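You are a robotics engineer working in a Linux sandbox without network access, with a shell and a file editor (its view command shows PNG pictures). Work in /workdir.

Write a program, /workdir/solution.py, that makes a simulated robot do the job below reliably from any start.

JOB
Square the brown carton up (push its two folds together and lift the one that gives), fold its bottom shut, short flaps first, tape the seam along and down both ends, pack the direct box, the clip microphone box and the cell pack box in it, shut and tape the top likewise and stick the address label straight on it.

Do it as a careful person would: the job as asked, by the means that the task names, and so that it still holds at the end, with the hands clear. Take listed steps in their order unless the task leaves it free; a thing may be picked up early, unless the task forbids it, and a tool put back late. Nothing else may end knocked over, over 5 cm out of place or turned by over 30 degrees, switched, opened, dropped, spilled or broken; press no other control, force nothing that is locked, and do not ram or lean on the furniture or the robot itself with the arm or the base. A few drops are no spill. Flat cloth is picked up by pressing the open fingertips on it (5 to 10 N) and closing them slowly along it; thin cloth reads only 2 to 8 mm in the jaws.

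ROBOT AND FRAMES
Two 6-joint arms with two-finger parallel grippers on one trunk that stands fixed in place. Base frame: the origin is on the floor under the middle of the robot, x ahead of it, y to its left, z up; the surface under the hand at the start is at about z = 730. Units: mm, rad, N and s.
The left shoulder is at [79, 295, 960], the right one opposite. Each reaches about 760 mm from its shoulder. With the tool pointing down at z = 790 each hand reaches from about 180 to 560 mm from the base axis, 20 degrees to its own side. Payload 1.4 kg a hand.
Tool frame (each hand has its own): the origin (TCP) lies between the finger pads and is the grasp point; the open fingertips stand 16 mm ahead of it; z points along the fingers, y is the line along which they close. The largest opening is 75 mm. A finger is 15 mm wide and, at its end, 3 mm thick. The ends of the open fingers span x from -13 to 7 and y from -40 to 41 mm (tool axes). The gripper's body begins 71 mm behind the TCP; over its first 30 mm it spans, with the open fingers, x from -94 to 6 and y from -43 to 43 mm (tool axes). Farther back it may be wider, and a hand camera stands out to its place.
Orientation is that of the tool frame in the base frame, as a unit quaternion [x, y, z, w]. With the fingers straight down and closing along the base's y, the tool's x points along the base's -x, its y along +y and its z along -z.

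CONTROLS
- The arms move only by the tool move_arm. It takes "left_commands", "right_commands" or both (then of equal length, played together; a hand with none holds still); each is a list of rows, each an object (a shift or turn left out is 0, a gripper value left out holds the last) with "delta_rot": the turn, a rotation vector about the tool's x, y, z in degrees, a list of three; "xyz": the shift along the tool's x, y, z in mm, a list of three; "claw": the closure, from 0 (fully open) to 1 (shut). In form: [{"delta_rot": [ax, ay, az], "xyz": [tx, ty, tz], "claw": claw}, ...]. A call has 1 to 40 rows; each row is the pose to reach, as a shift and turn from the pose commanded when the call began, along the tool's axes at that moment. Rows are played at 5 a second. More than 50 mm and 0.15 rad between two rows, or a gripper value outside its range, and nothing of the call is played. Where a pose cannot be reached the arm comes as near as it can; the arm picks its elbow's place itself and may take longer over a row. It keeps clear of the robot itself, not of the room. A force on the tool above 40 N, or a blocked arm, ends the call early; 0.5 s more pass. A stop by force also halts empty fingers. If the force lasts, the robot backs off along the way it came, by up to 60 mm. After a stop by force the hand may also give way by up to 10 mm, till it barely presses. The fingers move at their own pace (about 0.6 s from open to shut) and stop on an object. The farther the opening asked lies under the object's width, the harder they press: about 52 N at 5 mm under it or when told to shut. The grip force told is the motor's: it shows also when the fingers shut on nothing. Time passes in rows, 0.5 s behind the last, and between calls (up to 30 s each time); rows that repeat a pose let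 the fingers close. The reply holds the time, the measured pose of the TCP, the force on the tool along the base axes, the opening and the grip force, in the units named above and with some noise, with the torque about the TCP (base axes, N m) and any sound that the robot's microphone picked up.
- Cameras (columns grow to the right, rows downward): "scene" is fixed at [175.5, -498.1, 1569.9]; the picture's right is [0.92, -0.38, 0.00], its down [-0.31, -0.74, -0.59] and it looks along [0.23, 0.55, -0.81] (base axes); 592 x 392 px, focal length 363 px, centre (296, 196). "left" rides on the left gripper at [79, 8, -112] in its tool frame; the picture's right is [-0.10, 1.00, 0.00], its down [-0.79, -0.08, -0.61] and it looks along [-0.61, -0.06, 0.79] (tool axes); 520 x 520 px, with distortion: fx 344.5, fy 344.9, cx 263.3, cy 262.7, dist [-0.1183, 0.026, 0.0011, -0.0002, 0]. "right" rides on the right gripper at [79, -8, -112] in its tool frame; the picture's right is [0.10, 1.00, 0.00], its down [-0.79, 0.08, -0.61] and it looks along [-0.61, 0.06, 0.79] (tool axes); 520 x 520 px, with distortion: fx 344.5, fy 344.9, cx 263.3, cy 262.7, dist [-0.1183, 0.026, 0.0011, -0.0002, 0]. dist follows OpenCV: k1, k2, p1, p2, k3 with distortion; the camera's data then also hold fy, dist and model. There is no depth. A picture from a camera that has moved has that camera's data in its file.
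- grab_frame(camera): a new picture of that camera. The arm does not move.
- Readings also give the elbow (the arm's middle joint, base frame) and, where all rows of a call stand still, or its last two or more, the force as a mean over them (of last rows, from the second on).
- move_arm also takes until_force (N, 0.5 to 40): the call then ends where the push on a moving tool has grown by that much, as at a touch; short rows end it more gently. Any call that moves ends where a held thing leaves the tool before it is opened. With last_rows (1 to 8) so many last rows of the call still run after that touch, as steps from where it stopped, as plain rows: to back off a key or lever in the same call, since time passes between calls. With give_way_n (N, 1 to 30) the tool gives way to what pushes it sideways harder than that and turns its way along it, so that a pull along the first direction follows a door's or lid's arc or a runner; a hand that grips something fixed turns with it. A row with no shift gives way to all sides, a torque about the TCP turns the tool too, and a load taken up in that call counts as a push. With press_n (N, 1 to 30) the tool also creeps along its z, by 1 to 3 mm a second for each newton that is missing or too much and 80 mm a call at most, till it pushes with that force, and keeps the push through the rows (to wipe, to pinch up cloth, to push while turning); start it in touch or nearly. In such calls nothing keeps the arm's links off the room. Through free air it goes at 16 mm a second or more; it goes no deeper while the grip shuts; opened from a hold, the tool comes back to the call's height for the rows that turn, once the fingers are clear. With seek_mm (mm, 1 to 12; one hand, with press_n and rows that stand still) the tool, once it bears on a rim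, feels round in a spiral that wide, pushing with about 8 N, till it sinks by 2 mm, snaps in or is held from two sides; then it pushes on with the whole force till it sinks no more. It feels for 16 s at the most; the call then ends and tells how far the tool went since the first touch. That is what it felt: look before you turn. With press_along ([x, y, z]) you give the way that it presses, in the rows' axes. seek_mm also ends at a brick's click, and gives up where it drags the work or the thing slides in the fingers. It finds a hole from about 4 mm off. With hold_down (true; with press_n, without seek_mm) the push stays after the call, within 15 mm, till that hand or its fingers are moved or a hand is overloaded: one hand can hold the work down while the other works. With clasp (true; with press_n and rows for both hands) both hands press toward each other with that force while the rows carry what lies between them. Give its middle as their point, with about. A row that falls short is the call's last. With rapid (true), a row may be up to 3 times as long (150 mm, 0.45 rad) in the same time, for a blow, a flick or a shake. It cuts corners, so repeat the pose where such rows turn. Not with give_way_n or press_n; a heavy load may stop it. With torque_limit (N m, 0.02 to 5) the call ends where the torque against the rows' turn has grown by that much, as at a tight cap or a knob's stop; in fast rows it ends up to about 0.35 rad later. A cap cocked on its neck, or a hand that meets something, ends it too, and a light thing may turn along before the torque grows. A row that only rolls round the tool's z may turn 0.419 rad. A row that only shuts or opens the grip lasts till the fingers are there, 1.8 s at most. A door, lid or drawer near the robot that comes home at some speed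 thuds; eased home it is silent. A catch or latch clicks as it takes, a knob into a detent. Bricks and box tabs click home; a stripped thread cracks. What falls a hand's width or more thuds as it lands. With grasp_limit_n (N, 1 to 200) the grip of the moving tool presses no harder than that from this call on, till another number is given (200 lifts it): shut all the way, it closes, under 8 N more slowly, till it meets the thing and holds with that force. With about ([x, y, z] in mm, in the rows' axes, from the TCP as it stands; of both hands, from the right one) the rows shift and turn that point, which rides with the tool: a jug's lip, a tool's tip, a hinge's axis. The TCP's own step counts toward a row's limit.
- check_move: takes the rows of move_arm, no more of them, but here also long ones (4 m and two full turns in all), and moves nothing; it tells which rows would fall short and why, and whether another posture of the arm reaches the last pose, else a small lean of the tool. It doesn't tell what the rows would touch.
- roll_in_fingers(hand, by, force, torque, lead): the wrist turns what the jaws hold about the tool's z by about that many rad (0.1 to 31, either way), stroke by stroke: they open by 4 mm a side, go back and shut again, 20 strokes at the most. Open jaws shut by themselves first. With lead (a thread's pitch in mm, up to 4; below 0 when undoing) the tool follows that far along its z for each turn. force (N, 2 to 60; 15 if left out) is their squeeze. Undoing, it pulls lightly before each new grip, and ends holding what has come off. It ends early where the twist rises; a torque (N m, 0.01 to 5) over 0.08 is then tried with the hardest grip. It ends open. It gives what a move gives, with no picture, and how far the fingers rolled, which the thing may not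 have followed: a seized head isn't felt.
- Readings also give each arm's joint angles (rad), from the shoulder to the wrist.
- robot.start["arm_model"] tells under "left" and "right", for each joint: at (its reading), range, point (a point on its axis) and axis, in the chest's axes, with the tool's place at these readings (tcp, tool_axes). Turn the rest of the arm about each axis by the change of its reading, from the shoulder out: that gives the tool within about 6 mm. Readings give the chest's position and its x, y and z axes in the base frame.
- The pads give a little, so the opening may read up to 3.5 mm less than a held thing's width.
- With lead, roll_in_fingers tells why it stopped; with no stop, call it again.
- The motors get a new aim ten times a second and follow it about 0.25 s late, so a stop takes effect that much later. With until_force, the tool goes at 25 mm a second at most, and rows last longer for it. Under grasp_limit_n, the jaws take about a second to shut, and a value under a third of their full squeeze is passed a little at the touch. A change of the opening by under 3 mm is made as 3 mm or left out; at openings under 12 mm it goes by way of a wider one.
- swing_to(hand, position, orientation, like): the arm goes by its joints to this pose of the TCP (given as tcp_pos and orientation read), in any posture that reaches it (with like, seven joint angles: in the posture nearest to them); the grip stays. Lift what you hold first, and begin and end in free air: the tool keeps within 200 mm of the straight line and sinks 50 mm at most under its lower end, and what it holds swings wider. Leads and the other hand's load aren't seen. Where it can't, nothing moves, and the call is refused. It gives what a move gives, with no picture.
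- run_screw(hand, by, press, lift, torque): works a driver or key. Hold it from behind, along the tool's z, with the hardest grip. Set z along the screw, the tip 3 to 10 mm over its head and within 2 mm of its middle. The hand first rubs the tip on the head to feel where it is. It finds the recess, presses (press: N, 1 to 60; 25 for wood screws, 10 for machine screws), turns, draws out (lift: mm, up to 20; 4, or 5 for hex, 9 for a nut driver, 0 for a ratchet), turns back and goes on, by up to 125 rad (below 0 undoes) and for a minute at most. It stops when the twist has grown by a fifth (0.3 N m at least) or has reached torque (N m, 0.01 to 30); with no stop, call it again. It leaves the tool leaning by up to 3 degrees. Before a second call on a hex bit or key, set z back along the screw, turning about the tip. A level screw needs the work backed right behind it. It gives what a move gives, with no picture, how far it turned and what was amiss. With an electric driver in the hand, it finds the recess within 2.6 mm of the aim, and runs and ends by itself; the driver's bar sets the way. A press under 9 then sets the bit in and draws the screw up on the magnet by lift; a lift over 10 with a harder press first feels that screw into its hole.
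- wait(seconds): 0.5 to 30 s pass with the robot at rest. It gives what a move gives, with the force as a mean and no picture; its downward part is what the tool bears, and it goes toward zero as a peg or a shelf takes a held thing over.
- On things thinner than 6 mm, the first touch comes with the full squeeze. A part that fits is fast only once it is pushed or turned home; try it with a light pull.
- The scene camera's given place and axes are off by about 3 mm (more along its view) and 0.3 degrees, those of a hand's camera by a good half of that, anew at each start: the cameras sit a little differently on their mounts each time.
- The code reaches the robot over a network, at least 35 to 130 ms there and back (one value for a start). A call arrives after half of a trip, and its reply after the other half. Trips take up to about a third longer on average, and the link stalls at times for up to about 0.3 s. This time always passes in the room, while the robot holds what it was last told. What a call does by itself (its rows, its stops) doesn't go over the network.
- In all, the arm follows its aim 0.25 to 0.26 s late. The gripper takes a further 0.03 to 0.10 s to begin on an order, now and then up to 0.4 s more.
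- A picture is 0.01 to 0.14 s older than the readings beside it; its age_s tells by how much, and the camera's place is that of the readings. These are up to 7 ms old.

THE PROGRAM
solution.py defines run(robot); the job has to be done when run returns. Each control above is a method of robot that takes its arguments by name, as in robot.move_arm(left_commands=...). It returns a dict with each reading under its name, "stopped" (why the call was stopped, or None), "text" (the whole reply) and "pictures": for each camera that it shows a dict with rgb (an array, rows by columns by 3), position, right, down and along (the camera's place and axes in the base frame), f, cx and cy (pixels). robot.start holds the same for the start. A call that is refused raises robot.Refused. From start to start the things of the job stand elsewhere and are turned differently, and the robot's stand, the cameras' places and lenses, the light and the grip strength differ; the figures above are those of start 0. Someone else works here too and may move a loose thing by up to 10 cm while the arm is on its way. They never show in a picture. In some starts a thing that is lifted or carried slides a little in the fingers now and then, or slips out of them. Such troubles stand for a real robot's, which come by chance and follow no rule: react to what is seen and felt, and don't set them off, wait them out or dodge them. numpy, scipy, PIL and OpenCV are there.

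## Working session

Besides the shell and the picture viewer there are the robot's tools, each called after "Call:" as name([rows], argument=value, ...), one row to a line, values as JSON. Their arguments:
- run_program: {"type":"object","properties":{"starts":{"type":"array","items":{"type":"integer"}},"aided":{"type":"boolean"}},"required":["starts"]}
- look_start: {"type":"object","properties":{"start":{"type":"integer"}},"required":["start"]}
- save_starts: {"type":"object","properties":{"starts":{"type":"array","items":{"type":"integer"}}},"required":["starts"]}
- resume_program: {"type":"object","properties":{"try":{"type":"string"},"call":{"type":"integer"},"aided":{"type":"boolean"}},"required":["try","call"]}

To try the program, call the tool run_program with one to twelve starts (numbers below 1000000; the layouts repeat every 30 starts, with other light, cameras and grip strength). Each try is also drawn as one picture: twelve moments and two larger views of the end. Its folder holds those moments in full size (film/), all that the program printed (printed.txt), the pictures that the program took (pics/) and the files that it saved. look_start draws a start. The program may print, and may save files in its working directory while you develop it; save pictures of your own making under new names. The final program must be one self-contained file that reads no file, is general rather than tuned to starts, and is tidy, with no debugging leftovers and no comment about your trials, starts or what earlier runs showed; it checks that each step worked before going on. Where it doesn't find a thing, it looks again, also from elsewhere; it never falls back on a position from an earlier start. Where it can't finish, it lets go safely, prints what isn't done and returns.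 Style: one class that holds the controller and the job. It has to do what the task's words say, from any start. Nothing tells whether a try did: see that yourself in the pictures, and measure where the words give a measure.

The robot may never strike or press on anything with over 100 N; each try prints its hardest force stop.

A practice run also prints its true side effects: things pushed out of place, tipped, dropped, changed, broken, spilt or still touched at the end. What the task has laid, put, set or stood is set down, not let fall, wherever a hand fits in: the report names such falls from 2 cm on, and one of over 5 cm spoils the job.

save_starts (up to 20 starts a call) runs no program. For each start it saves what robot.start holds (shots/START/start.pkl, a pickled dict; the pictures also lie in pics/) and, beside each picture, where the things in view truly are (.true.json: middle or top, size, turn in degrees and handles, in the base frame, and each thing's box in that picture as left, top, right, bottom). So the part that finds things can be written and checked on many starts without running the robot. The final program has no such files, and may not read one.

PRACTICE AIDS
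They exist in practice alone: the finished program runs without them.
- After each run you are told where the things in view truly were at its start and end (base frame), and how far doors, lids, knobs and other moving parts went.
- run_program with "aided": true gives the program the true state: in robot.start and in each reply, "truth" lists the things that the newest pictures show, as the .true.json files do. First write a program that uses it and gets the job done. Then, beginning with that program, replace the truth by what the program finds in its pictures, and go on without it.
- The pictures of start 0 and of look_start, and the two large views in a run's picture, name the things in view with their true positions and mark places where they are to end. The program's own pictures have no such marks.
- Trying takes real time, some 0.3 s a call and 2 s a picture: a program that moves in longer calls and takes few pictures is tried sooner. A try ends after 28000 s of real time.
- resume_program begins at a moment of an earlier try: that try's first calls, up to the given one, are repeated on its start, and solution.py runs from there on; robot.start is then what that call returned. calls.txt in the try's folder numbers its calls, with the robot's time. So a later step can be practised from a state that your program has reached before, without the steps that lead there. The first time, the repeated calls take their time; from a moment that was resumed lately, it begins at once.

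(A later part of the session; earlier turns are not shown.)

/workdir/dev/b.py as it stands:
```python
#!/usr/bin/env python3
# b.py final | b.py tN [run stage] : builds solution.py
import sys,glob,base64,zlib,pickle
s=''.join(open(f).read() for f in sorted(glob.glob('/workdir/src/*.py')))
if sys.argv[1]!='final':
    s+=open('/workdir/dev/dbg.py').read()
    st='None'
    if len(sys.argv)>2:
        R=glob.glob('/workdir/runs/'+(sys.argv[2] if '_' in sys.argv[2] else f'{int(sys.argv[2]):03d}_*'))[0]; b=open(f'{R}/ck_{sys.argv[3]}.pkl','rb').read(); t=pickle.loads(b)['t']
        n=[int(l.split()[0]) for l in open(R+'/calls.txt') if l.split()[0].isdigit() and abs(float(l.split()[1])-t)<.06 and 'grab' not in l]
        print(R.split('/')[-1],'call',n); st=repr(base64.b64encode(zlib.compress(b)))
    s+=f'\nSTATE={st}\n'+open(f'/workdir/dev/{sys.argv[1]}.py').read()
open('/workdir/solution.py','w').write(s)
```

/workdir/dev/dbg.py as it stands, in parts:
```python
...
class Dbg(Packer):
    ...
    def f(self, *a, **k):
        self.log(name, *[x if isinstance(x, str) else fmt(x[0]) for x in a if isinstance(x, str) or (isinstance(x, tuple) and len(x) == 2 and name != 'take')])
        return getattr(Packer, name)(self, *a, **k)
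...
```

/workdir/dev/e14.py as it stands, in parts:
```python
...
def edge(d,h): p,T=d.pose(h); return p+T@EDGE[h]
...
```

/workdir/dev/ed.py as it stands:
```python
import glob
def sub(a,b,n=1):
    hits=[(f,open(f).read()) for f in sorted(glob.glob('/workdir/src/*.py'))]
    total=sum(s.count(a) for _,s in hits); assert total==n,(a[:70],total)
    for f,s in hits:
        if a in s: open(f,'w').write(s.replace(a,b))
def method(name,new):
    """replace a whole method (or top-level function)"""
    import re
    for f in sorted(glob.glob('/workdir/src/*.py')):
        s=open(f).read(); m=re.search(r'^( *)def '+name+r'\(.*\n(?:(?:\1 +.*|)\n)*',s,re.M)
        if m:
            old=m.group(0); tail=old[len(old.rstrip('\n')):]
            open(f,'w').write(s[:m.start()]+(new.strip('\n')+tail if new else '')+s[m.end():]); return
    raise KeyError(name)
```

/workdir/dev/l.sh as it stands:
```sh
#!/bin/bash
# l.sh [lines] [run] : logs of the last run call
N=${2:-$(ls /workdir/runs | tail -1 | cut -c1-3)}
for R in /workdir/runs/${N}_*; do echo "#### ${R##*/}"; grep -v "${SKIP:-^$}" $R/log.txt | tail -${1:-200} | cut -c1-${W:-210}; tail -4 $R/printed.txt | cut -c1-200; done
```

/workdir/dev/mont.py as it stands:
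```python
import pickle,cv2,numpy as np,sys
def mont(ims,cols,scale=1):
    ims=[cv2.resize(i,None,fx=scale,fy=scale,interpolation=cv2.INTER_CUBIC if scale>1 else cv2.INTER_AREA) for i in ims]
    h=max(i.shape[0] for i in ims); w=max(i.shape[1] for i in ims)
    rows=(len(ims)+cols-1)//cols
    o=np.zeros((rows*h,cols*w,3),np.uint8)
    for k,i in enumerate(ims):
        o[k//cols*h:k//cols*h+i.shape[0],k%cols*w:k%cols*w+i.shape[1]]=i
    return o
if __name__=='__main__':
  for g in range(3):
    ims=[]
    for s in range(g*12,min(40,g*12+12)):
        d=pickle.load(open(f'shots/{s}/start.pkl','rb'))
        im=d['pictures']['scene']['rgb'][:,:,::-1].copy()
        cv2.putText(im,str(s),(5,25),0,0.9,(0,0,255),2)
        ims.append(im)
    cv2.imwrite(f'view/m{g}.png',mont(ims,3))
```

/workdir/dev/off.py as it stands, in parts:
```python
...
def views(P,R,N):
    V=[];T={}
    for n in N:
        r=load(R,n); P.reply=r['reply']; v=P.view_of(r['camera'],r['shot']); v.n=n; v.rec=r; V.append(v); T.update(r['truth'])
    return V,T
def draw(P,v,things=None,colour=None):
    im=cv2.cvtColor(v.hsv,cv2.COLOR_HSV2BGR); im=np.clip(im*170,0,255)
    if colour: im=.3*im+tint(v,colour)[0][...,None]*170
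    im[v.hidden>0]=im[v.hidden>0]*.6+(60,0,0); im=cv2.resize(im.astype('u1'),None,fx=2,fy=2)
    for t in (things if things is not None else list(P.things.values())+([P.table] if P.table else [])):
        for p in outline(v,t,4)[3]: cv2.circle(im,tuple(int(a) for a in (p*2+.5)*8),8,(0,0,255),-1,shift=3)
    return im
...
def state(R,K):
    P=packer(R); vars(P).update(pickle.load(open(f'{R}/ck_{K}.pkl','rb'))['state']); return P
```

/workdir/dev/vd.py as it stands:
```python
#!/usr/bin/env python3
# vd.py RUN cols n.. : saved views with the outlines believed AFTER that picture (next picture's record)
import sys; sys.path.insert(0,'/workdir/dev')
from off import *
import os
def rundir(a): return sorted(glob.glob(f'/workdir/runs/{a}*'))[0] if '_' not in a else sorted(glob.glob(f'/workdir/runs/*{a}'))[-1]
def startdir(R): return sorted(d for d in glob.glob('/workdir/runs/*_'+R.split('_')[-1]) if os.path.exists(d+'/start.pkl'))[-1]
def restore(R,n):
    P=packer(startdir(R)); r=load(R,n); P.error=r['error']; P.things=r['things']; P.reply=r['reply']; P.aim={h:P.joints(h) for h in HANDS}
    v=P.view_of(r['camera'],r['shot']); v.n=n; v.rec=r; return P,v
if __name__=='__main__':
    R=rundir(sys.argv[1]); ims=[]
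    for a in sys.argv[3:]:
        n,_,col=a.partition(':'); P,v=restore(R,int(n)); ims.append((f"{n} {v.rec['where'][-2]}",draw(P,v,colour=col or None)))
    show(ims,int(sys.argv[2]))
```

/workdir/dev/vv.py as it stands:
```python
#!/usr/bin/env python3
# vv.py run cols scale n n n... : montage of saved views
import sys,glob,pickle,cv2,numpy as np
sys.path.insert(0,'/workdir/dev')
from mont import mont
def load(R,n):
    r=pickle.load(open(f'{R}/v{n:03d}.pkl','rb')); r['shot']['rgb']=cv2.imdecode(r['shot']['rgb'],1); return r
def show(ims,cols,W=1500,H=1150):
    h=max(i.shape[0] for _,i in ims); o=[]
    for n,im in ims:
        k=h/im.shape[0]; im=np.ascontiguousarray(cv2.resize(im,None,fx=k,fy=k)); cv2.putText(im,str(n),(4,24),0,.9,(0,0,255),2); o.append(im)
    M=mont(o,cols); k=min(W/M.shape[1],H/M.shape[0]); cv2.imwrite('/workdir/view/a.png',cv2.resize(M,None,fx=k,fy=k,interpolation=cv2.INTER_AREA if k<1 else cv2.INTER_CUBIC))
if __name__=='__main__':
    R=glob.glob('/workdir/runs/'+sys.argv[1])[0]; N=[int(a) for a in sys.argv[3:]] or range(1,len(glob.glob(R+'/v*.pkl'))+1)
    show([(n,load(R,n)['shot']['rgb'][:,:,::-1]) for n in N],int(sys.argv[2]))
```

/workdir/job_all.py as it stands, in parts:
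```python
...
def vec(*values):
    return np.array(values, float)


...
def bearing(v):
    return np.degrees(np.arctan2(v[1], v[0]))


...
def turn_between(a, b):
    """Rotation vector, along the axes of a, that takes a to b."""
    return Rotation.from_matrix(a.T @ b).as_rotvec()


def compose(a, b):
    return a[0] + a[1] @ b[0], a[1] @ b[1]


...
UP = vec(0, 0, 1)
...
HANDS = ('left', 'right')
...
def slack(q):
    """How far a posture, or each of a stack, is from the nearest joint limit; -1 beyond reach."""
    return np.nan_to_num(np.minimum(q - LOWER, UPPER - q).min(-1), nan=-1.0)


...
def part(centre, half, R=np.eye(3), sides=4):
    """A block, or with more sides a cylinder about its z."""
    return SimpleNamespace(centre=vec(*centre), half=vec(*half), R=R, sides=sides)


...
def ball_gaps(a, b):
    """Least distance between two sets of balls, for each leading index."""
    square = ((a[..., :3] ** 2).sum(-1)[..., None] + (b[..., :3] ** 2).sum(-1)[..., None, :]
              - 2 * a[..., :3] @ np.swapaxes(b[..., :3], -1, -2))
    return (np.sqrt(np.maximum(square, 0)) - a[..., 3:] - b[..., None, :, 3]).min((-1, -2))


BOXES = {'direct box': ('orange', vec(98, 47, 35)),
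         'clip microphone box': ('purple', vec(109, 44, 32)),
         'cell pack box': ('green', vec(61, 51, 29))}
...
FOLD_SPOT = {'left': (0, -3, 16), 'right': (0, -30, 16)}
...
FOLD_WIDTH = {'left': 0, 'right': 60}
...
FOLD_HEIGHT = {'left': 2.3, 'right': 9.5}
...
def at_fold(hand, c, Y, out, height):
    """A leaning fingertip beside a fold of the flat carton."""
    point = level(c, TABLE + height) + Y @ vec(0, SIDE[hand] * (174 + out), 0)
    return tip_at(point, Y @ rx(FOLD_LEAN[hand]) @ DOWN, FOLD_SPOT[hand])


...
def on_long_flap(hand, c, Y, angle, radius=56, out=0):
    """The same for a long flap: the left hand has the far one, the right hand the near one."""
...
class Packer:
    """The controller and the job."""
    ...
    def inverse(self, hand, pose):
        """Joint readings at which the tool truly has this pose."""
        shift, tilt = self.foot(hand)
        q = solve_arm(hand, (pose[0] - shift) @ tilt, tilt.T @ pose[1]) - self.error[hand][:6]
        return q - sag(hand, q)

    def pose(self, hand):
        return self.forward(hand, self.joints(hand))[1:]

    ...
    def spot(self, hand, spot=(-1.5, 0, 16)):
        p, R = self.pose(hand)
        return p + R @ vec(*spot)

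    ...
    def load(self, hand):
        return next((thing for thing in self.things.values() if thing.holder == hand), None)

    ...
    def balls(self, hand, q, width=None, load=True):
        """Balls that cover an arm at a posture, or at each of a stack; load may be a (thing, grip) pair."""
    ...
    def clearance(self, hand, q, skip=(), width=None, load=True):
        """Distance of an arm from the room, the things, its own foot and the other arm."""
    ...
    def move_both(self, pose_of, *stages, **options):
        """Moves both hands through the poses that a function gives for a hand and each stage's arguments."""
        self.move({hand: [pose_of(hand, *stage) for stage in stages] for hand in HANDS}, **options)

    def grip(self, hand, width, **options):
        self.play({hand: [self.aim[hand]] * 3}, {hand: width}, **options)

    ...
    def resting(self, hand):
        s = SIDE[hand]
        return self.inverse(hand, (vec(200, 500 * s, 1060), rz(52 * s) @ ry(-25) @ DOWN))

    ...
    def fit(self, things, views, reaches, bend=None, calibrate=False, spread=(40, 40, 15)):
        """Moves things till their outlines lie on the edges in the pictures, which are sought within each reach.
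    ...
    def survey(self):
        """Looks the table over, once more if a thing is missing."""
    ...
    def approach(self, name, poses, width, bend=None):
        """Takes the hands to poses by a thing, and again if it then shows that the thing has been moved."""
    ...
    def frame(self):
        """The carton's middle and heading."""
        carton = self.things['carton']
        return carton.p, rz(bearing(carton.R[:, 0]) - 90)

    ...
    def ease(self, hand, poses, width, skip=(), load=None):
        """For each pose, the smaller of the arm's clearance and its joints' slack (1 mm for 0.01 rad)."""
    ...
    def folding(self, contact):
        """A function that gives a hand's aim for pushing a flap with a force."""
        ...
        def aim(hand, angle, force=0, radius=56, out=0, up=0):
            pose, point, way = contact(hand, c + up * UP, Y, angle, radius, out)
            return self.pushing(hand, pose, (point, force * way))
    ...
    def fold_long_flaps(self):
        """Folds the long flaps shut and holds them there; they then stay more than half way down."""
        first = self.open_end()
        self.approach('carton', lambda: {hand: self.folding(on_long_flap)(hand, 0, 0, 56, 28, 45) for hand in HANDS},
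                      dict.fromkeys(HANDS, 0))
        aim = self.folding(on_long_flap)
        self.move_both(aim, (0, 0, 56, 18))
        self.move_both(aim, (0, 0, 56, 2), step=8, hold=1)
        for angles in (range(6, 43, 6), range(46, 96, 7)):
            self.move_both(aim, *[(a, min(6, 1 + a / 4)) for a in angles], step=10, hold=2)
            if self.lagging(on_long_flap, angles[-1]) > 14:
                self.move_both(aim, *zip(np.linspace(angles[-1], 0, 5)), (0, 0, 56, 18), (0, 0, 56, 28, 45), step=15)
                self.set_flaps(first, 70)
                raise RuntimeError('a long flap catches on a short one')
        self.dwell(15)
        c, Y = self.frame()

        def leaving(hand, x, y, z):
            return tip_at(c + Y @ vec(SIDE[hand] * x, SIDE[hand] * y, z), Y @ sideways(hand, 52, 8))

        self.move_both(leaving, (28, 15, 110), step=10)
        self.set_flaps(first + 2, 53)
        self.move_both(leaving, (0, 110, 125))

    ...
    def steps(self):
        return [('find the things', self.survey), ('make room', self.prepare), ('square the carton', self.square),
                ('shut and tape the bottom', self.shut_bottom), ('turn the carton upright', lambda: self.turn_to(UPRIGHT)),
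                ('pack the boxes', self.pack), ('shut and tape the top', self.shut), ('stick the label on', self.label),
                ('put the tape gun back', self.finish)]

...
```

Call:
resume_program(try="070_start46", call=160, aided=true)

```text
start 46: the program ran to its end; ended at 362 s after 27 calls; force stops 0; side effects: none; picture: runs/073_start46/film.png
truly, at the start (base frame, mm): brown carton middle [438.0, -86.0, 732.0], turned -90.0 degrees; direct box middle [439.0, 210.0, 748.0], turned 133.0 degrees; brown carton inside top [393.0, -86.0, 803.0], turned -90.0 degrees; clip microphone box middle [405.0, 83.0, 746.0], turned -1.0 degrees; cell pack box middle [526.0, 56.0, 745.0], turned -176.0 degrees; address label middle [621.0, 104.0, 805.0], turned -90.0 degrees; brown carton back bottom flap middle [352.0, -226.0, 741.0], turned to 0.0 degrees (shut 90.0, open 0.0); brown carton front bottom flap middle [352.0, -86.0, 732.0], turned to 0.0 degrees (shut 90.0, open 0.0); brown carton back wall middle [438.0, -226.0, 741.0], turned to 178.0 degrees (shut 90.0, open 0.0); brown carton left bottom flap middle [356.0, -56.0, 738.0], turned to 0.0 degrees (shut 90.0, open 0.0); brown carton left wall middle [438.0, -56.0, 738.0], turned to 2.0 degrees (shut 90.0, open 0.0); brown carton back top flap middle [524.0, -226.0, 741.0], turned to 0.0 degrees (shut 90.0, open 0.0); brown carton front top flap middle [524.0, -86.0, 732.0], turned to 0.0 degrees (shut 90.0, open 0.0); brown carton left top flap middle [520.0, -56.0, 738.0], turned to 0.0 degrees (shut 90.0, open 0.0); blue tape gun middle [462.0, -472.0, 759.0], turned 10.0 degrees; label feeder middle [659.0, 104.0, 767.0], turned -90.0 degrees
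truly, at the end (base frame, mm): brown carton middle [376.0, -115.0, 851.0], turned -89.0 degrees; direct box middle [327.0, 380.0, 748.0], turned -180.0 degrees; brown carton inside top [448.0, -113.0, 896.0], turned -89.0 degrees; clip microphone box middle [475.0, 381.0, 746.0], turned 0.0 degrees; cell pack box middle [295.0, 290.0, 745.0], turned -90.0 degrees; brown carton left bottom flap middle [446.0, -49.0, 899.0], turned to 89.3 degrees (shut 90.0, open 0.0); brown carton right bottom flap middle [450.0, -181.0, 899.0], turned to 89.2 degrees (shut 90.0, open 0.0); brown carton front bottom flap middle [375.0, -115.0, 938.0], turned to -1.0 degrees (shut 90.0, open 0.0); brown carton back bottom flap middle [520.0, -115.0, 938.0], turned to -0.4 degrees (shut 90.0, open 0.0); brown carton left wall middle [446.0, -13.0, 851.0], turned to 88.6 degrees (shut 90.0, open 0.0); brown carton right wall middle [450.0, -217.0, 851.0], turned to 88.6 degrees (shut 90.0, open 0.0); brown carton back wall middle [520.0, -115.0, 851.0], turned to 91.4 degrees (shut 90.0, open 0.0); brown carton front top flap middle [377.0, -115.0, 765.0], turned to 1.0 degrees (shut 90.0, open 0.0); brown carton back top flap middle [519.0, -115.0, 765.0], turned to 0.9 degrees (shut 90.0, open 0.0); label feeder middle [659.0, 104.0, 767.0], turned -90.0 degrees; blue tape gun middle [464.0, -529.0, 759.0], turned 39.0 degrees
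truly, parts that move: brown carton back bottom flap turns from 90 (shut) to 0 (open) degrees: 0 at the start, -0.6 to 1.3 on the way, -0.4 at the end; brown carton front bottom flap turns from 90 (shut) to 0 (open) degrees: 0 at the start, -1 to 0 on the way, -1 at the end; brown carton back wall turns from 90 (shut) to 0 (open) degrees: 178 at the start, 87.9 to 178 on the way, 91.4 at the end; brown carton left bottom flap turns from 90 (shut) to 0 (open) degrees: 0 at the start, 0 to 147.3 on the way, 89.3 at the end; brown carton left wall turns from 90 (shut) to 0 (open) degrees: 2 at the start, 2 to 92.1 on the way, 88.6 at the end; brown carton back top flap turns from 90 (shut) to 0 (open) degrees: 0 at the start, 0 to 1 on the way, 0.9 at the end; brown carton front top flap turns from 90 (shut) to 0 (open) degrees: 0 at the start, 0 to 1.1 on the way, 1 at the end; brown carton left top flap turns from 90 (shut) to 0 (open) degrees: 0 at the start, 0 to 1.3 on the way, 1.3 at the end
```

```bash
cd /workdir && bash dev/l.sh
```

```text
#### 073_start46
[293] == 3 shut and tape the bottom cpu0
[293] tip_by_flap (440 -110 730)
[298]  see carton s51,r52 ok m0.88 d0.8 (430 -82 804) y-0 s91 e(-9 1 0)(0 0 0) a92 b0/-0/0/0 t1/-0/0/0
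[320]  see carton s53 ok m0.95 d1.1 (440 -112 851) y0 s91 e(-8 0 0)(0 0 -1) a89 b?/-0/0/? t?/?/?/?
[320]  see carton s54 ok m0.94 d1.1 (440 -112 851) y0 s91 e(-8 0 0)(0 0 -1) a89 b?/-0/0/? t?/?/?/?
[320] fold_short_flaps
[331]  see carton s55,l56,r57 ok m0.79 d0.6 (438 -115 851) y-0 s91 e(-10 -3 0)(0 0 -2) a89 b0/-0/0/-0 t1/0/1/1
[358]  lag -3.7
[362]  see carton s58,l59,r60 ok m0.60 d0.8 (441 -114 851) y0 s91 e(-7 1 0)(0 0 -1) a89 b89/89/-1/-0 t1/0/1/1
[362] fold_long_flaps
[362] TROUBLE the left hand cannot reach [ 546.  -98. 1013.] ['shut_bottom', 'shut', 'f', 'fold_long_flaps', 'approach', 'travel', 'posture']
[362] end cpu2 {'tape': '(440 -110 1)', 'pack': '(420 39 0)', 'square': '(429 -157 0)'}
{'centre': [621.0, 104.0, 805.0], 'yaw': -90.0, 'tilt': 0, 'foot_top_z': [804.0, 806.0]}
```

```bash
cd /workdir/dev && export OMP_NUM_THREADS=1 OPENBLAS_NUM_THREADS=1 && cat > dry2.py <<'E'
# kinematic dry run of the whole job from saved surveys: python3 dry2.py 'RUNGLOB' [-v]
from off import *
import traceback
V='-v' in sys.argv
STAGES='take set_down move_flat_carton raise_fold overfold square tip_by_flap tip_by_clasp slide fold_short_flaps fold_long_flaps bend_flaps_out hold_flaps lay_tape tape pack_box label'.split()
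def fmt(c,Y): return f"({c[0]:.0f},{c[1]:.0f},{bearing(Y[:,0]):.0f})"
class Dry(Packer):
    def joints(self,hand): return self.aim[hand] if hasattr(self,'worst') else super().joints(hand)
    def where(self): return next((f.name for f in traceback.extract_stack()[::-1] if f.name in STAGES),'-')
    def call(self,*a,**k):
        for t in self.things.values():
            if t.holder: t.p,t.R=compose(self.pose(t.holder),t.grip)
    def note(self,key,v): self.worst[key]=min(self.worst.get(key,99),v)
    def play(self,postures,width=None,hold=0,**o):
        w=self.where(); n=len(next(iter(postures.values())))
        Q={h:np.array(postures[h]) if h in postures else np.tile(self.aim[h],(n,1)) for h in HANDS}
        for h in postures:
            self.aim[h]=postures[h][-1]
            if width and h in width: self.width[h]=float(np.atleast_1d(width[h])[-1])
            if traceback.extract_stack()[-2].name=='move':
                held=[t.name for t in self.things.values() if t.holder]
                skip=['arm','table','carton',*self.packed]+(['feeder'] if w=='label' else [])+([min([t for t in self.things.values() if t.name in('gun',*BOXES)],key=lambda t:np.linalg.norm(t.p-self.pose(h)[0])).name] if w in('take','set_down') else [])
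                self.note(w+':'+h[0]+'c',self.clearance(h,Q[h],skip).min()+5)
        self.note(w+':arms',ball_gaps(self.balls('left',Q['left'],load=None),self.balls('right',Q['right'],load=None)).min()+ARMS)
        self.call()
    def posture(self,hand,pose):
        s=slack(self.inverse(hand,pose)); self.note(self.where()+':'+hand[0]+'s',100*s+3)
        return super().posture(hand,pose) if s>-.12 else self.aim[hand]
    def glance(self,*a,**k): return True
    def review(self): pass
    def check_grip(self,hand): pass
    def holding(self,*a): return True
    def heard(self,s,since): return s=='rip' or self.things['gun'].p[1]>self.frame()[0][1]+200
    def lagging(self,*a): return 0
    def seat_in_folds(self):
        self.approach('carton', lambda: {hand: at_fold(hand, *self.frame(), 10, 60) for hand in HANDS}, FOLD_WIDTH)
        self.move_both(lambda h:at_fold(h,*self.frame(),0,FOLD_HEIGHT[h]),()); return {hand: self.spot(hand, FOLD_SPOT[hand]) for hand in HANDS}
    def take(self,hand,name,*a): self.ops+=hand[0]+name[0]+name[1]+' '; return super().take(hand,name,*a)
    def slide(self,p): self.ops+='slide '; super().slide(p)
    def tip_by_flap(self,p): self.ops+='fork '; super().tip_by_flap(p)
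    def next_push(self,p): self.ops+='p'; return super().next_push(p)
    def __getattr__(self,k): raise AttributeError(k)
ARMS=25
def one(R):
    class Rb: start=pickle.load(open(R+'/start.pkl','rb')); Refused=KeyError
    P=Dry(Rb); P.worst={}; P.ops=''; P.reply={**P.reply,'right_width':3,'left_width':3}
    P.error,P.things,P.table,T=pickle.load(open(R+'/survey.pkl','rb')); P.unseen=[part(P.table.p+P.table.R@vec(780,0,0),(100,1500,900),P.table.R)]
    P.aim={h:P.resting(h) for h in HANDS}; t=time.process_time(); o=''
    for name,step in P.steps()[1:]:
        try: step()
        except RuntimeError as e: o=f" FAIL {e} {[f.name for f in traceback.extract_tb(e.__traceback__)[1:]]}"; break
    return f"{R.split('start')[-1]:>2} {time.process_time()-t:.0f}s "+' '.join(k[0]+fmt(*v) for k,v in P.stations.items())+' '+P.ops*V+' '.join(f'{k}{v:.0f}' for k,v in P.worst.items() if v<(8 if V else 0))+o
if __name__=='__main__':
    from multiprocessing import Pool
    RR=sorted([r for r in glob.glob('/workdir/runs/'+sys.argv[1]) if glob.glob(r+'/survey.pkl')],key=lambda r:int(r.split('start')[-1])%30)
    for o in (map(one,RR) if len(RR)==1 else Pool(2).imap(one,RR)): print(o,flush=True)
E
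python3 o1.py '070_start46'; python3 dry2.py 070_start46 -v
```

```text
 46 13s C[-9.1 -.6]-.3/.94 gu[-12  2]-0/.7 fe[-11 -2]-1/.6 le[-50  2]0/.0 di[-8 -0]-0/1.0 cl[-8 -1]0/.9 ce[-8 -0]0/.9 T[240 442]-0/.6
46 7s t(440,-110,1) p(420,39,0) s(429,-157,-0) rgu ldi lcl lce  FAIL the carton has slipped from the fingers ['square', 'raise_fold', 'check_resistance']
```

```bash
cd /workdir/dev && export OMP_NUM_THREADS=1 OPENBLAS_NUM_THREADS=1 && python3 - <<'E'
s=open('dry2.py').read()
s=s.replace("return {hand: self.spot(hand, FOLD_SPOT[hand]) for hand in HANDS}","self.edge={hand: Packer.spot(self,hand, FOLD_SPOT[hand]) for hand in HANDS}; return self.edge\n    def spot(self,h,*a): return self.edge[h] if self.where()=='raise_fold' else super().spot(h,*a)")
open('dry2.py','w').write(s)
from ed import *
sub("self.folding(on_long_flap)(hand, 0, 0, 56, 28, 45)","self.folding(on_long_flap)(hand, 0, 0, 56, 22, 0)")
E
python3 dry2.py 070_start46 -v; cat e20.py | head -40
```

```text
46 15s t(440,-110,1) p(420,39,0) s(429,-157,-0) rgu ldi lcl lce fork rgu fork slide ldi lcl lce slide rgu rgu 
def run(robot):
    d=Dev(robot); c,Y=stand(d)
    def Lg(h,a,F=0,r=56,out=0,up=0):
        s=SIDE[h]; t=np.radians(a); al=A(-s*np.sin(t),0,np.cos(t)); n=A(s*np.cos(t),0,np.sin(t))
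        p=c+Y@(A(s*72,s*4,51+up)+al*r+n*(2+out+5*np.cos(t))); R=Y@side(h,52,8)
        return push(h,tip(p,R,(6*np.sin(t),0,16)),(p,-Y@n*F))
    d.go(**{h:(d.cmd[h][0]+A(0,SIDE[h]*50,65),d.cmd[h][1]) for h in SIDE})
    d.go(**{h:(d.cmd[h][0]+Y@A(SIDE[h]*100,0,0),Lg(h,0)[1]) for h in SIDE}); d.go(**{h:Lg(h,0,0,56,18) for h in SIDE}); d.go(**{h:Lg(h,0,0,56,2) for h in SIDE},step=8,hold=1); d.snap('a')
    a=0
    for top in(30,45,60,80,90,100):
        d.path(**{h:[Lg(h,b,min(6,1+b/4)) for b in np.linspace(a,top,4)[1:]] for h in SIDE},step=10,hold=2); d.snap(f'f{top}'); a=top
        if abs(d.F('right')).max()>11: return
    d.path(**{h:[Lg(h,b,0) for b in np.linspace(a,35,7)[1:]] for h in SIDE},step=10,hold=2); d.snap('g')
    d.go(**{h:(d.cmd[h][0]+A(0,SIDE[h]*80,40),d.cmd[h][1]) for h in SIDE}); d.snap('h')
```

```bash
cd /workdir && python3 dev/b.py t4 070_start46 3
```

```text
070_start46 call [160]
```

Call:
resume_program(try="070_start46", call=160, aided=true)

```text
start 46: the program ran to its end; ended at 442 s after 67 calls; force stops 0; side effects: post back bottom is still touched; post front bottom is still touched; post gun is still touched; picture: runs/074_start46/film.png
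truly, at the start (base frame, mm): brown carton middle [438.0, -86.0, 732.0], turned -90.0 degrees; direct box middle [439.0, 210.0, 748.0], turned 133.0 degrees; brown carton inside top [393.0, -86.0, 803.0], turned -90.0 degrees; clip microphone box middle [405.0, 83.0, 746.0], turned -1.0 degrees; cell pack box middle [526.0, 56.0, 745.0], turned -176.0 degrees; address label middle [621.0, 104.0, 805.0], turned -90.0 degrees; brown carton back bottom flap middle [352.0, -226.0, 741.0], turned to 0.0 degrees (shut 90.0, open 0.0); brown carton front bottom flap middle [352.0, -86.0, 732.0], turned to 0.0 degrees (shut 90.0, open 0.0); brown carton back wall middle [438.0, -226.0, 741.0], turned to 178.0 degrees (shut 90.0, open 0.0); brown carton left bottom flap middle [356.0, -56.0, 738.0], turned to 0.0 degrees (shut 90.0, open 0.0); brown carton left wall middle [438.0, -56.0, 738.0], turned to 2.0 degrees (shut 90.0, open 0.0); brown carton back top flap middle [524.0, -226.0, 741.0], turned to 0.0 degrees (shut 90.0, open 0.0); brown carton front top flap middle [524.0, -86.0, 732.0], turned to 0.0 degrees (shut 90.0, open 0.0); brown carton left top flap middle [520.0, -56.0, 738.0], turned to 0.0 degrees (shut 90.0, open 0.0); blue tape gun middle [462.0, -472.0, 759.0], turned 10.0 degrees; label feeder middle [659.0, 104.0, 767.0], turned -90.0 degrees
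truly, at the end (base frame, mm): brown carton middle [366.0, -120.0, 851.0], turned -82.0 degrees; direct box middle [327.0, 380.0, 748.0], turned -180.0 degrees; brown carton inside top [437.0, -110.0, 896.0], turned -82.0 degrees; clip microphone box middle [475.0, 381.0, 746.0], turned 0.0 degrees; address label middle [621.0, 104.0, 805.0], turned -90.0 degrees; brown carton left bottom flap middle [427.0, -48.0, 898.0], turned to 90.0 degrees (shut 90.0, open 0.0); brown carton left wall middle [423.0, -12.0, 851.0], turned to 87.2 degrees (shut 90.0, open 0.0); blue tape gun middle [458.0, -251.0, 1057.0], turned -34.0 degrees; brown carton front bottom flap middle [401.0, -115.0, 902.0], turned to 89.8 degrees (shut 90.0, open 0.0); brown carton back bottom flap middle [473.0, -111.0, 902.0], turned to 90.3 degrees (shut 90.0, open 0.0); brown carton back wall middle [509.0, -106.0, 851.0], turned to 92.8 degrees (shut 90.0, open 0.0); brown carton right bottom flap middle [448.0, -178.0, 898.0], turned to 90.0 degrees (shut 90.0, open 0.0); brown carton front top flap middle [366.0, -120.0, 765.0], turned to 0.2 degrees (shut 90.0, open 0.0); brown carton right wall middle [451.0, -214.0, 851.0], turned to 87.2 degrees (shut 90.0, open 0.0); label feeder middle [659.0, 104.0, 767.0], turned -90.0 degrees; carton leaflet middle [807.0, -196.0, 863.0], turned -90.0 degrees
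truly, parts that move: brown carton back bottom flap turns from 90 (shut) to 0 (open) degrees: 0 at the start, -1 to 90.3 on the way, 90.3 at the end; brown carton front bottom flap turns from 90 (shut) to 0 (open) degrees: 0 at the start, -0.6 to 90.3 on the way, 89.8 at the end; brown carton back wall turns from 90 (shut) to 0 (open) degrees: 178 at the start, 87.9 to 178 on the way, 92.8 at the end; brown carton left bottom flap turns from 90 (shut) to 0 (open) degrees: 0 at the start, 0 to 147.8 on the way, 90 at the end; brown carton left wall turns from 90 (shut) to 0 (open) degrees: 2 at the start, 2 to 92.1 on the way, 87.2 at the end; brown carton back top flap turns from 90 (shut) to 0 (open) degrees: 0 at the start, -0.2 to 1.2 on the way, -0.2 at the end; brown carton front top flap turns from 90 (shut) to 0 (open) degrees: 0 at the start, 0 to 1 on the way, 0.2 at the end; brown carton left top flap turns from 90 (shut) to 0 (open) degrees: 0 at the start, 0 to 1.3 on the way, 1.3 at the end
```

```bash
cd /workdir && bash dev/l.sh | tail -n +9
```

```text
[358]  lag -4.4
[362]  see carton s58,l59,r60 ok m0.62 d0.5 (439 -118 851) y0 s91 e(-9 -2 0)(0 0 -1) a88 b90/89/-1/-0 t1/0/1/1
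[362] fold_long_flaps
[367]  see carton s61,l62,r63 ok m0.62 d1.2 (432 -118 851) y7 s91 e(-7 -3 0)(0 0 2) a87 b90/89/-1/2 t?/?/1/0
[370]  see carton s64,l65,r66 ok m0.72 d0.9 (429 -115 851) y4 s91 e(-10 0 0)(0 0 -1) a87 b90/89/-1/2 t?/?/1/0
[376]  lag -0.7
[378]  lag 1.8
[402] take right gun
[418]  grip gun v69 m0.92 d3.1 by(0 0 0) 0deg (455 -529 817) e(-8 1 2)
[424]  grip gun v70 m0.68 d3.4 by(4 0 0) 9deg (443 -316 1029) e(-8 0 -2)
[429]  see carton s71,l72 ok m0.67 d0.7 (428 -114 851) y7 s91 e(-9 -1 0)(0 0 0) a87 b90/89/53/53 t?/?/1/-0
[433] lay_tape
[434]  grip gun v73 m0.94 d2.6 by(0 0 0) 0deg (450 -274 1002) e(-8 1 -1)
[441] TROUBLE the tape does not take on the carton ['shut_bottom', 'shut', 'tape', 'f', 'lay_tape']
[441] end cpu3 {'tape': '(440 -110 1)', 'pack': '(420 39 0)', 'square': '(429 -157 0)'}
{'centre': [621.0, 104.0, 805.0], 'yaw': -90.0, 'tilt': 0, 'foot_top_z': [804.0, 806.0]}
```

```bash
cd /workdir && tail -22 runs/074_start46/calls.txt | cut -c1-150; grep -n "heard\|rip" dev/base.py dev/e35.py | head; cat dev/e35.py | tail -42 | cut -c1-260; cd dev; python3 vd.py 074_start46 3 62 63 73 74 72 70
```

```text
206 409.9 s grab_frame
207 410.0 s grab_frame
208 411.3 s move_arm
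209 412.3 s move_arm
210 413.7 s move_arm
211 415.3 s move_arm
212 417.9 s move_arm
213 418.0 s grab_frame
214 424.1 s move_arm
215 424.3 s grab_frame
216 429.4 s move_arm
217 429.5 s grab_frame
218 429.6 s grab_frame
219 433.1 s move_arm
220 434.5 s move_arm
221 434.6 s grab_frame
222 435.9 s move_arm
223 436.9 s move_arm
224 438.4 s move_arm
225 440.0 s move_arm
226 441.4 s move_arm
227 441.5 s grab_frame
dev/base.py:129:            if LOUD and s.last.get('heard'): print('   heard',s.last['heard'],s.last['t'])
dev/base.py:138:    def grip(s,h,c,n=1,**kw): return s.play({h:[s.cmd[h]]*n},{h:c},**kw)
dev/base.py:164:KNOWN={'stops so far','stopped','text','t','truth','pictures','chest position','chest axes'}|{h+k for h in SIDE for k in('_tcp_pos','_orientation','_contact_force','_wrist_torque','_width','_gripper_force','_joint angles','_elbow')}
dev/base.py:232:    d.jgo(right=lying(c,yaw,G1,110),claw={'right':.1}); d.go(right=lying(c,yaw,G1),step=15,hold=1); d.grip('right',1,2,grasp_limit_n=200)
dev/base.py:235:    d.go(right=W(lying(c,yaw,G1,15),c,yaw),step=8); d.go(right=W(lying(c2,y2,G1,15),c2,y2)); d.go(right=lying(c2,y2,G1),step=5,hold=1); d.grip('right',.1,3)
dev/base.py:238:    d.go(right=lying(c2,y2,G2,-3),step=15,hold=1); d.grip('right',1,3)
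dev/base.py:261:        print(f"{tag or ''} {y} {z} -> {w[0].round(0)} al{w[1]:.0f} corr{s.corr.round(0)} F{s.d.F('right').round(0)} {r.get('heard','')} C{k[0].round(0)} H{k[1][:2,2]}".replace('. ',' ').replace('.]',']'),*[f"{T.get('brown carton '+f+' top flap',{'now':-1})['now']:.0f}" for f in('front','back')])
dev/base.py:262:KNOWN.add('heard')
dev/base.py:285:    d.grip('left',1,3,grasp_limit_n=18); d.go(left=grasp(c,az,name,off,th,80),step=15,hold=3); d.show(name,['left'])
dev/base.py:288:    P=lambda u:grasp(c,az,n,off,th,u); d.jgo(left=P(60)); d.go(left=P(-1),step=10,hold=1); d.grip('left',0,2); d.go(left=P(80))
def run(robot):
    d=Dev(robot); d.jgo(left=(A(460,60,960),side('left',52,8)),right=(A(400,-220,960),side('right',52,8)),claw={'left':1,'right':1}); c,Y=stand(d)
    def Lg(h,a,F=0,r=56,out=0,up=0):
        s=SIDE[h]; t=np.radians(a); al=A(-s*np.sin(t),0,np.cos(t)); n=A(s*np.cos(t),0,np.sin(t))
        p=c+Y@(A(s*72,s*4,51+up)+al*r+n*(2+out+5*np.cos(t))); R=Y@side(h,52,8)
        return push(h,tip(p,R,(6*np.sin(t),0,16)),(p,-Y@n*F))
    d.go(**{h:Lg(h,0,0,56,28,50) for h in SIDE}); d.go(**{h:Lg(h,0,0,56,18) for h in SIDE}); d.go(**{h:Lg(h,0,0,56,2) for h in SIDE},step=8,hold=1)
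    d.path(**{h:[Lg(h,b,min(6,1+b/4)) for b in np.linspace(0,95,14)[1:]] for h in SIDE},step=10,hold=2); d.snap('a'); d.wait(15)
    d.go(**{h:tip(c+Y@A(SIDE[h]*28,SIDE[h]*15,110),side(h,52,8)) for h in SIDE},step=10)
    d.go(**{h:tip(c+Y@A(0,SIDE[h]*110,125),side(h,52,8)) for h in SIDE}); d.snap('b',hands=())
    d.jgo(right=(A(400,-400,950),DOWN)); d.pic('right'); c2=A(429,-411,759); y2=60
    W=lambda P,cc,y:push('right',P,(A(cc[0],cc[1],759)+rz(y)@A(25,0,0),A(0,0,3.5)))
    d.jgo(right=lying(c2,y2,G2,70),claw={'right':.1}); d.go(right=lying(c2,y2,G2,-3),step=15,hold=1); d.grip('right',1,3,grasp_limit_n=200); d.go(right=W(lying(c2,y2,G2,120),c2,y2),step=15); d.pic('right','g_r')
    c,Y=stand(d)
    def H(a,F=0,r=52,up=0):
        t=np.radians(a); p=c+Y@A(0,80,51+r*np.cos(t)+2*np.sin(t)+up); w=2*(72-r*np.sin(t))
        return push('left',tip(p,Y@side('left',45,0),(6,0,16)),(p,A(0,0,-F))),1-w/75
    d.go(left=H(48,0,52,25)[0],claw={'left':H(48)[1]})
    S=[H(a,np.interp(a,(45,90),(0,10))) for a in np.linspace(45,90,10)]
    d.play({'left':[s[0] for s in S]+[S[-1][0]]*2},{'left':[s[1] for s in S]+[S[-1][1]]*2}); d.snap('c')
    psi=90+yawof(Y); t=Tape(d); t.top[2]=836
    d.jgo(right=gun(c+Y@A(0,-230,60),gunR(psi,70))); d.go(right=gun(c+Y@A(0,-140,4),gunR(psi,80)),hold=2); d.snap('d',('scene','right')); gshow(d)
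    t.to(-122,-50,80); t.to(-116,-50,80,5); t.to(-116,-25,80,5); t.to(-116,-2,80,5,tag='e')
    t.to(-116,-2,80,1); t.to(-116,8,80); t.to(-106,20,80); t.to(-86,18,76,n=2)
    t.to(-86,12,75,1,-2); t.to(-84,12,75,1,-5); t.to(-80,12,73,1,-7)
    for y in(-60,-40): t.to(y,12,70,1,-7)
    d.rel('left',A(0,15,50),step=8)
    d.rel('left',A(0,100,30)); R=rz(-55)@ry(-45)@rz(45)@DOWN; d.jgo(left=(A(380,380,1100),rz(0)@ry(-55)@DOWN))
    for y in(-10,20,50,75,88): t.to(y,12,np.interp(y,(-40,75),(70,3)),1,-7,tag='f')
    p=t.top+t.Y@A(10,-45,0)
    d.jgo(left=tip(p+A(60,120,240),rz(-25)@ry(-55)@rz(45)@DOWN),claw={'left':1})
    d.jgo(left=tip(p+A(10,0,60),R)); d.go(left=tip(p+A(0,0,8),R)); d.go(left=push('left',tip(p+A(0,0,2),R),(p,A(0,0,-12))),step=5,hold=1); d.snap('g',('scene','left'),hands=['left'])
    t.to(94,13,3,1); t.to(108,14,3,1); t.to(119,6,3); t.to(120,-12,3); t.to(116,-12,3,-2); t.to(116,-14,3,-5,tag='h')
    for z in(-25,-40,-55): t.to(116,z,3,-5,tag='i')
    t.to(119,-55,3,tag='j')
    d.go(left=tip(p+A(10,0,60),R)); d.jgo(left=tip(p+A(60,120,240),rz(-25)@ry(-55)@rz(45)@DOWN)); d.jgo(left=(A(330,420,1130),rz(15)@ry(-55)@DOWN))
    for y in(126,145,170,195,220): t.to(y,-55,np.interp(y,(120,170),(10,45)),tag=f'l{y}')
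    d.rel('right',A(0,0,120)); d.jgo(right=gun(A(440,20,960),gunR(90,45))); d.jgo(right=gun(A(440,-330,950),gunR(90,60))); d.snap('m',hands=())
    d.jgo(right=W(lying(c2,y2,G2,120),c2,y2)); d.go(right=W(lying(c2,y2,G2,10),c2,y2),step=15); d.go(right=lying(c2,y2,G2,-3),step=5,hold=1); d.grip('right',.1,3); d.go(right=lying(c2,y2,G2,120)); d.jgo(right=(A(300,-400,980),DOWN))
    d.jgo(left=look('left',t.c+A(0,104,30),240,side('left',25,15)),claw={'left':0}); d.snap('n',('left','scene'),hands=())
```

View /workdir/view/a.png

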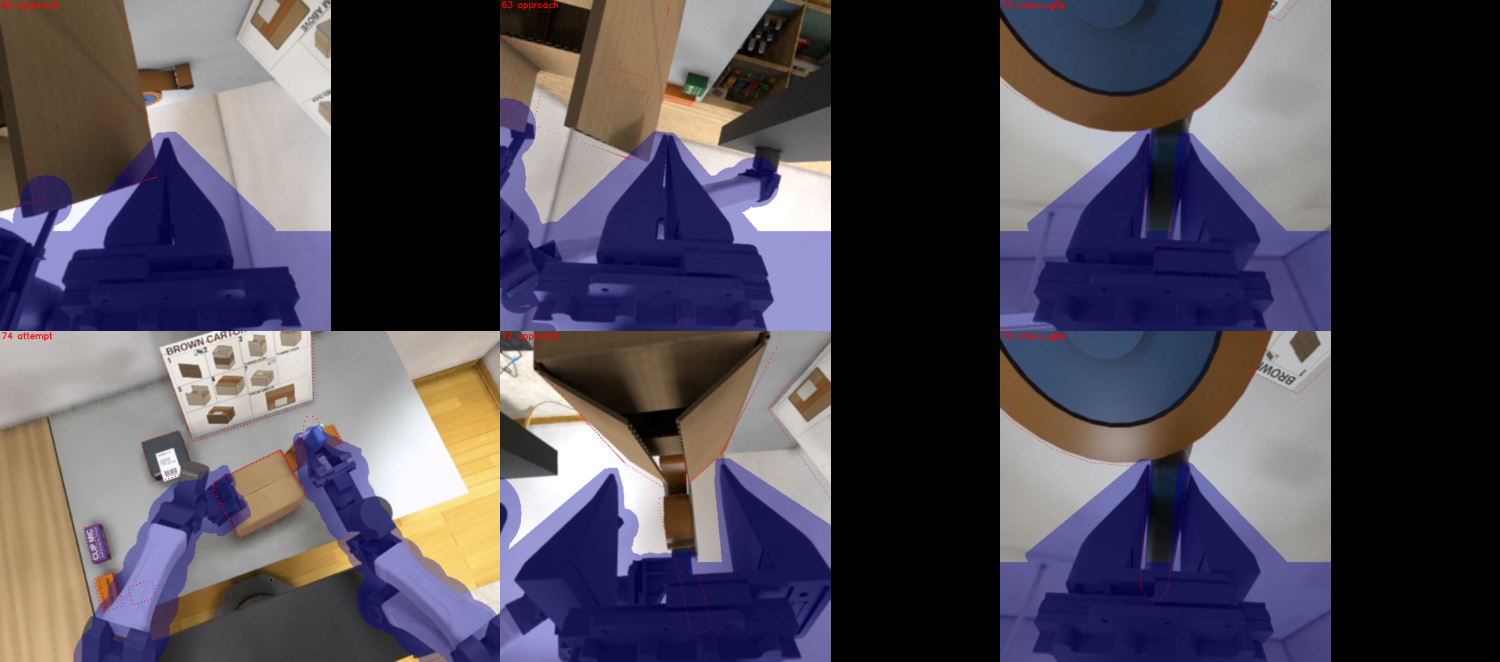

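```bash
cd /workdir && sed -n 205,262p dev/base.py | cut -c1-330 | grep -n -A22 "def gunR\|def gshow\|class Tape" | head -60; cd dev; python3 -c "
from vv import load
r=load('/workdir/runs/074_start46',74); print(r['truth']['blue tape gun']); print({k:v for k,v in r['reply'].items() if 'right' in k})"
```

```text
40:def gshow(d):
41-    r,Rg=gunpose(d.pose('right'),G2); t=d.truth['blue tape gun']; r2=A(*t['centre'])+Rg@ROLLER
42-    print('    roller',r.round(0),'true~',r2.round(0),'al',round(np.degrees(np.arcsin(-Rg[2,0])),1))
43:class Tape:
44-    def __init__(s,d):
45-        s.d=d; s.c,s.Y=stand(d); s.top=s.c+A(0,0,55); s.psi=90+np.degrees(np.arctan2(s.Y[1,0],s.Y[0,0])); s.corr=A(0,0,0)
46-    def where(s):
47-        r,Rg=gunpose(s.d.pose('right'),G2); return s.Y.T@(r-s.top),np.degrees(np.arctan2(-Rg[2,0],-(s.Y.T@Rg)[1,0]))
48-    def to(s,y,z,al,Fy=0,Fz=0,n=1,step=8,tag=None):
49-        p=A(3,y,z); F=A(0,Fy,Fz)
50-        for k in range(n):
51-            r=s.d.go(right=gun(s.top+s.Y@(p+s.corr),gunR(s.psi,al),s.Y@F),step=step,hold=1)
52-            e=p-s.where()[0]
53-            if Fy: e[1]=0
54-            if Fz: e[2]=0
55-            s.corr+=np.clip(.6*e,-6,6)
56-        w=s.where(); s.d.pic('scene',tag and tag+'_s'); k=carton(s.d); T=s.d.truth
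57-        print(f"{tag or ''} {y} {z} -> {w[0].round(0)} al{w[1]:.0f} corr{s.corr.round(0)} F{s.d.F('right').round(0)} {r.get('heard','')} C{k[0].round(0)} H{k[1][:2,2]}".replace('. ',' ').replace('.]',']'),*[f"{T.get('brown carton '+f+' top flap',{'now':-1})['now']:.0f}" for f in('front','back')])
58-KNOWN.add('heard')
{'name': 'blue tape gun', 'centre': [458.0, -251.0, 1057.0], 'size': [307.0, 125.0, 58.0], 'yaw': -34.0, 'tilt': 100, 'foot_top_z': [893.0, 1220.0], 'handles': [[439.0, -222.0, 1145.0]]}
{'right_tcp_pos': [430.2, -227.8, 1122.0], 'right_orientation': [-0.092, 0.61, 0.016, 0.787], 'right_contact_force': [-2.2, -2.7, -4.6], 'right_wrist_torque': [-0.52, 0.01, -0.11], 'right_width': 21.9, 'right_gripper_force': 58.7, 'right_joint angles': [0.239, -0.485, 0.0, 2.648, -0.834, 1.639, -0.147], 'right_elbow': [-39.9, -323.8, 1194.0], "right joints allow a turn about the tool's z of": [1.92, -1.92]}
```

```bash
cd /workdir/dev && export OMP_NUM_THREADS=1 OPENBLAS_NUM_THREADS=1 && cat > o11.py <<'E'
from off import *
R='/workdir/runs/074_start46'; P=state(R,3)
for n in (67,68,69,70,73,74):
    r=load(R,n); t=r['truth'].get('blue tape gun'); g=r['things']['gun']; P.reply=r['reply']
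    if not t: continue
    d=np.array(t['handles'][0])-t['centre']; p,Rt=P.pose('right')
    print(n,r['camera'],t['tilt'],'handle in est frame',d@g.R,'in tool frame',d@Rt,'centre in tool',(t['centre']-vec(9,0,0)-p)@Rt,g.grip and g.grip[0], 'tcp-h',(t['handles'][0]-vec(9,0,0)-p)@Rt)
E
python3 o11.py
```

```text
Traceback (most recent call last):
  File "/workdir/dev/o11.py", line 2, in <module>
    R='/workdir/runs/074_start46'; P=state(R,3)
                                     ~~~~~^^^^^
  File "/workdir/dev/off.py", line 39, in state
    P=packer(R); vars(P).update(pickle.load(open(f'{R}/ck_{K}.pkl','rb'))['state']); return P
  File "/workdir/dev/off.py", line 9, in packer
    class Rb: start=pickle.load(open(R+'/start.pkl','rb'))
  File "/workdir/dev/off.py", line 9, in Rb
    class Rb: start=pickle.load(open(R+'/start.pkl','rb'))
                                ~~~~^^^^^^^^^^^^^^^^^^^^^
FileNotFoundError: [Errno 2] No such file or directory: '/workdir/runs/074_start46/start.pkl'
```

```bash
cd /workdir/dev && export OMP_NUM_THREADS=1 OPENBLAS_NUM_THREADS=1 && sed -i "s#class Rb: start=pickle.load(open(R+'/start.pkl','rb'))#class Rb: start=pickle.load(open(sorted(glob.glob(R+'/start.pkl') or glob.glob('/workdir/runs/*_'+R.split('_')[-1]+'/start.pkl'))[-1],'rb'))#" off.py && python3 o11.py
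```

```text
67 scene 0 handle in est frame [-93.5 -17.8   0. ] in tool frame [-93.6  17.   -0.1] centre in tool [ 43.8 -13.3  59.9] [-72.4  18.5  -2.1] tcp-h [-49.8   3.7  59.8]
68 right 0 handle in est frame [-93.5 -17.8   0. ] in tool frame [-93.6  17.   -0.1] centre in tool [ 43.8 -13.3  59.9] [-72.4  18.5  -2.1] tcp-h [-49.8   3.7  59.8]
69 right 1 handle in est frame [-92.6 -17.4   0.8] in tool frame [-92.6  17.4  -0.8] centre in tool [ 39.9 -18.2   1.5] [ 41.4 -18.5  -0.8] tcp-h [-52.7  -0.7   0.7]
70 right 90 handle in est frame [-93.6 -17.7   0.7] in tool frame [-93.6  17.7  -0.7] centre in tool [ 43.9 -19.3  -2. ] [ 41.4 -18.5  -0.8] tcp-h [-49.7  -1.6  -2.6]
73 right 98 handle in est frame [-91.2 -17.4  15.3] in tool frame [-92.5  17.4  -1.4] centre in tool [ 44.2 -19.2  -2.3] [ 45.6 -18.5  -1.2] tcp-h [-48.2  -1.7  -3.8]
74 scene 100 handle in est frame [-91.6 -18.9  14.4] in tool frame [-92.7  18.9  -0.4] centre in tool [ 43.  -20.8  -2.7] [ 45.6 -18.5  -1.2] tcp-h [-49.7  -1.9  -3.2]
```

```bash
cd /workdir/dev && export OMP_NUM_THREADS=1 OPENBLAS_NUM_THREADS=1 && cat > o11.py <<'E'
from off import *
R='/workdir/runs/074_start46'; P=state(R,3); ims=[]
g0=load(R,70)['things']['gun'].grip
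for n in (69,70,73):
    r=load(R,n); P.things=r['things']; v=views(P,R,[n])[0][0]; g=P.things['gun']; g.grip=g0; g.p,g.R=compose(P.pose('right'),g0)
    ims.append((n,draw(P,v,[g],'gun')[:620]))
    for sp in ((8,8,6),(8,3,1.5)):
        g.grip=g0; g.p,g.R=compose(P.pose('right'),g0)
        P.fit([g],[v],(12,6,4),spread=sp); print(n,sp,g.grip[0]-g0[0],np.degrees(turn_between(g.grip[1],g0[1])),round(g.match,2),round(g.doubt,1))
show(ims,3)
E
python3 o11.py
```

```text
69 (8, 8, 6) [ 0.9  0.  -0.7] [-0.  -2.9 -0. ] 0.92 3.1
69 (8, 3, 1.5) [0.7 0.  0.9] [-0.  -0.5 -0. ] 0.9 2.1
70 (8, 8, 6) [ 4.1  0.  -0.4] [0.  8.6 0. ] 0.68 3.4
70 (8, 3, 1.5) [ 2.4  0.  -5.3] [-0.   0.2  0. ] 0.5 2.3
73 (8, 8, 6) [ 4.6 -0.  -1.2] [-0.   7.6  0. ] 0.89 3.2
73 (8, 3, 1.5) [ 1.3 -0.   1.1] [-0.   0.1  0. ] 0.62 2.6
```

View /workdir/view/a.png

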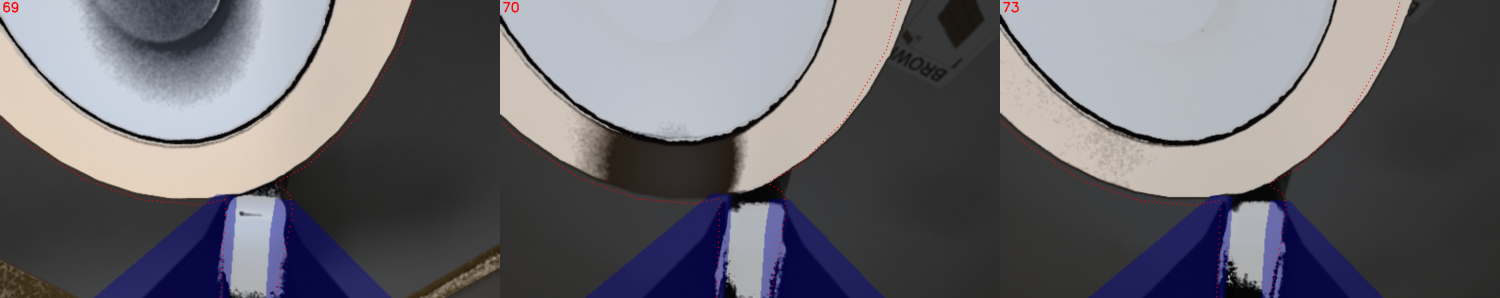

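```bash
cd /workdir/dev && export OMP_NUM_THREADS=1 OPENBLAS_NUM_THREADS=1 && cat > o11.py <<'E'
from off import *
R='/workdir/runs/074_start46'; P=state(R,3); r=load(R,61); P.things=r['things']; P.reply=r['reply']; c,Y=P.frame()
for h in HANDS:
    print(h,'out',[(o,P.ease(h,[on_long_flap(h,c+u*UP,Y,0,56,o)[0] for u in (0,15,30)],0).round()) for o in (2,12,22,35,50)])
    print(' fold',end='')
    for a in (0,20,40,60,90):
        P.things['carton'].shape[3:5]=a; print(P.ease(h,[on_long_flap(h,c,Y,a,56,0)[0]],0).round(),end='')
    P.things['carton'].shape[3:5]=0; print()
print(P.things['carton'].shape)
E
python3 o11.py
```

```text
left out [(2, array([-6.,  3., 11.])), (12, array([   3.,    7., -100.])), (22, array([  -2., -100., -100.])), (35, array([-100., -100., -100.])), (50, array([-100., -100., -100.]))]
 fold[-6.][-2.][1.][1.][1.]
right out [(2, array([-2.,  3., 14.])), (12, array([ 7., 13., 19.])), (22, array([17., 22., 27.])), (35, array([28., 34., 39.])), (50, array([42., 48., 51.]))]
 fold[-4.][1.][2.][2.][1.]
[90.7 85.  85.   0.   0.   0.4  1.2  1.2  0.5]
```

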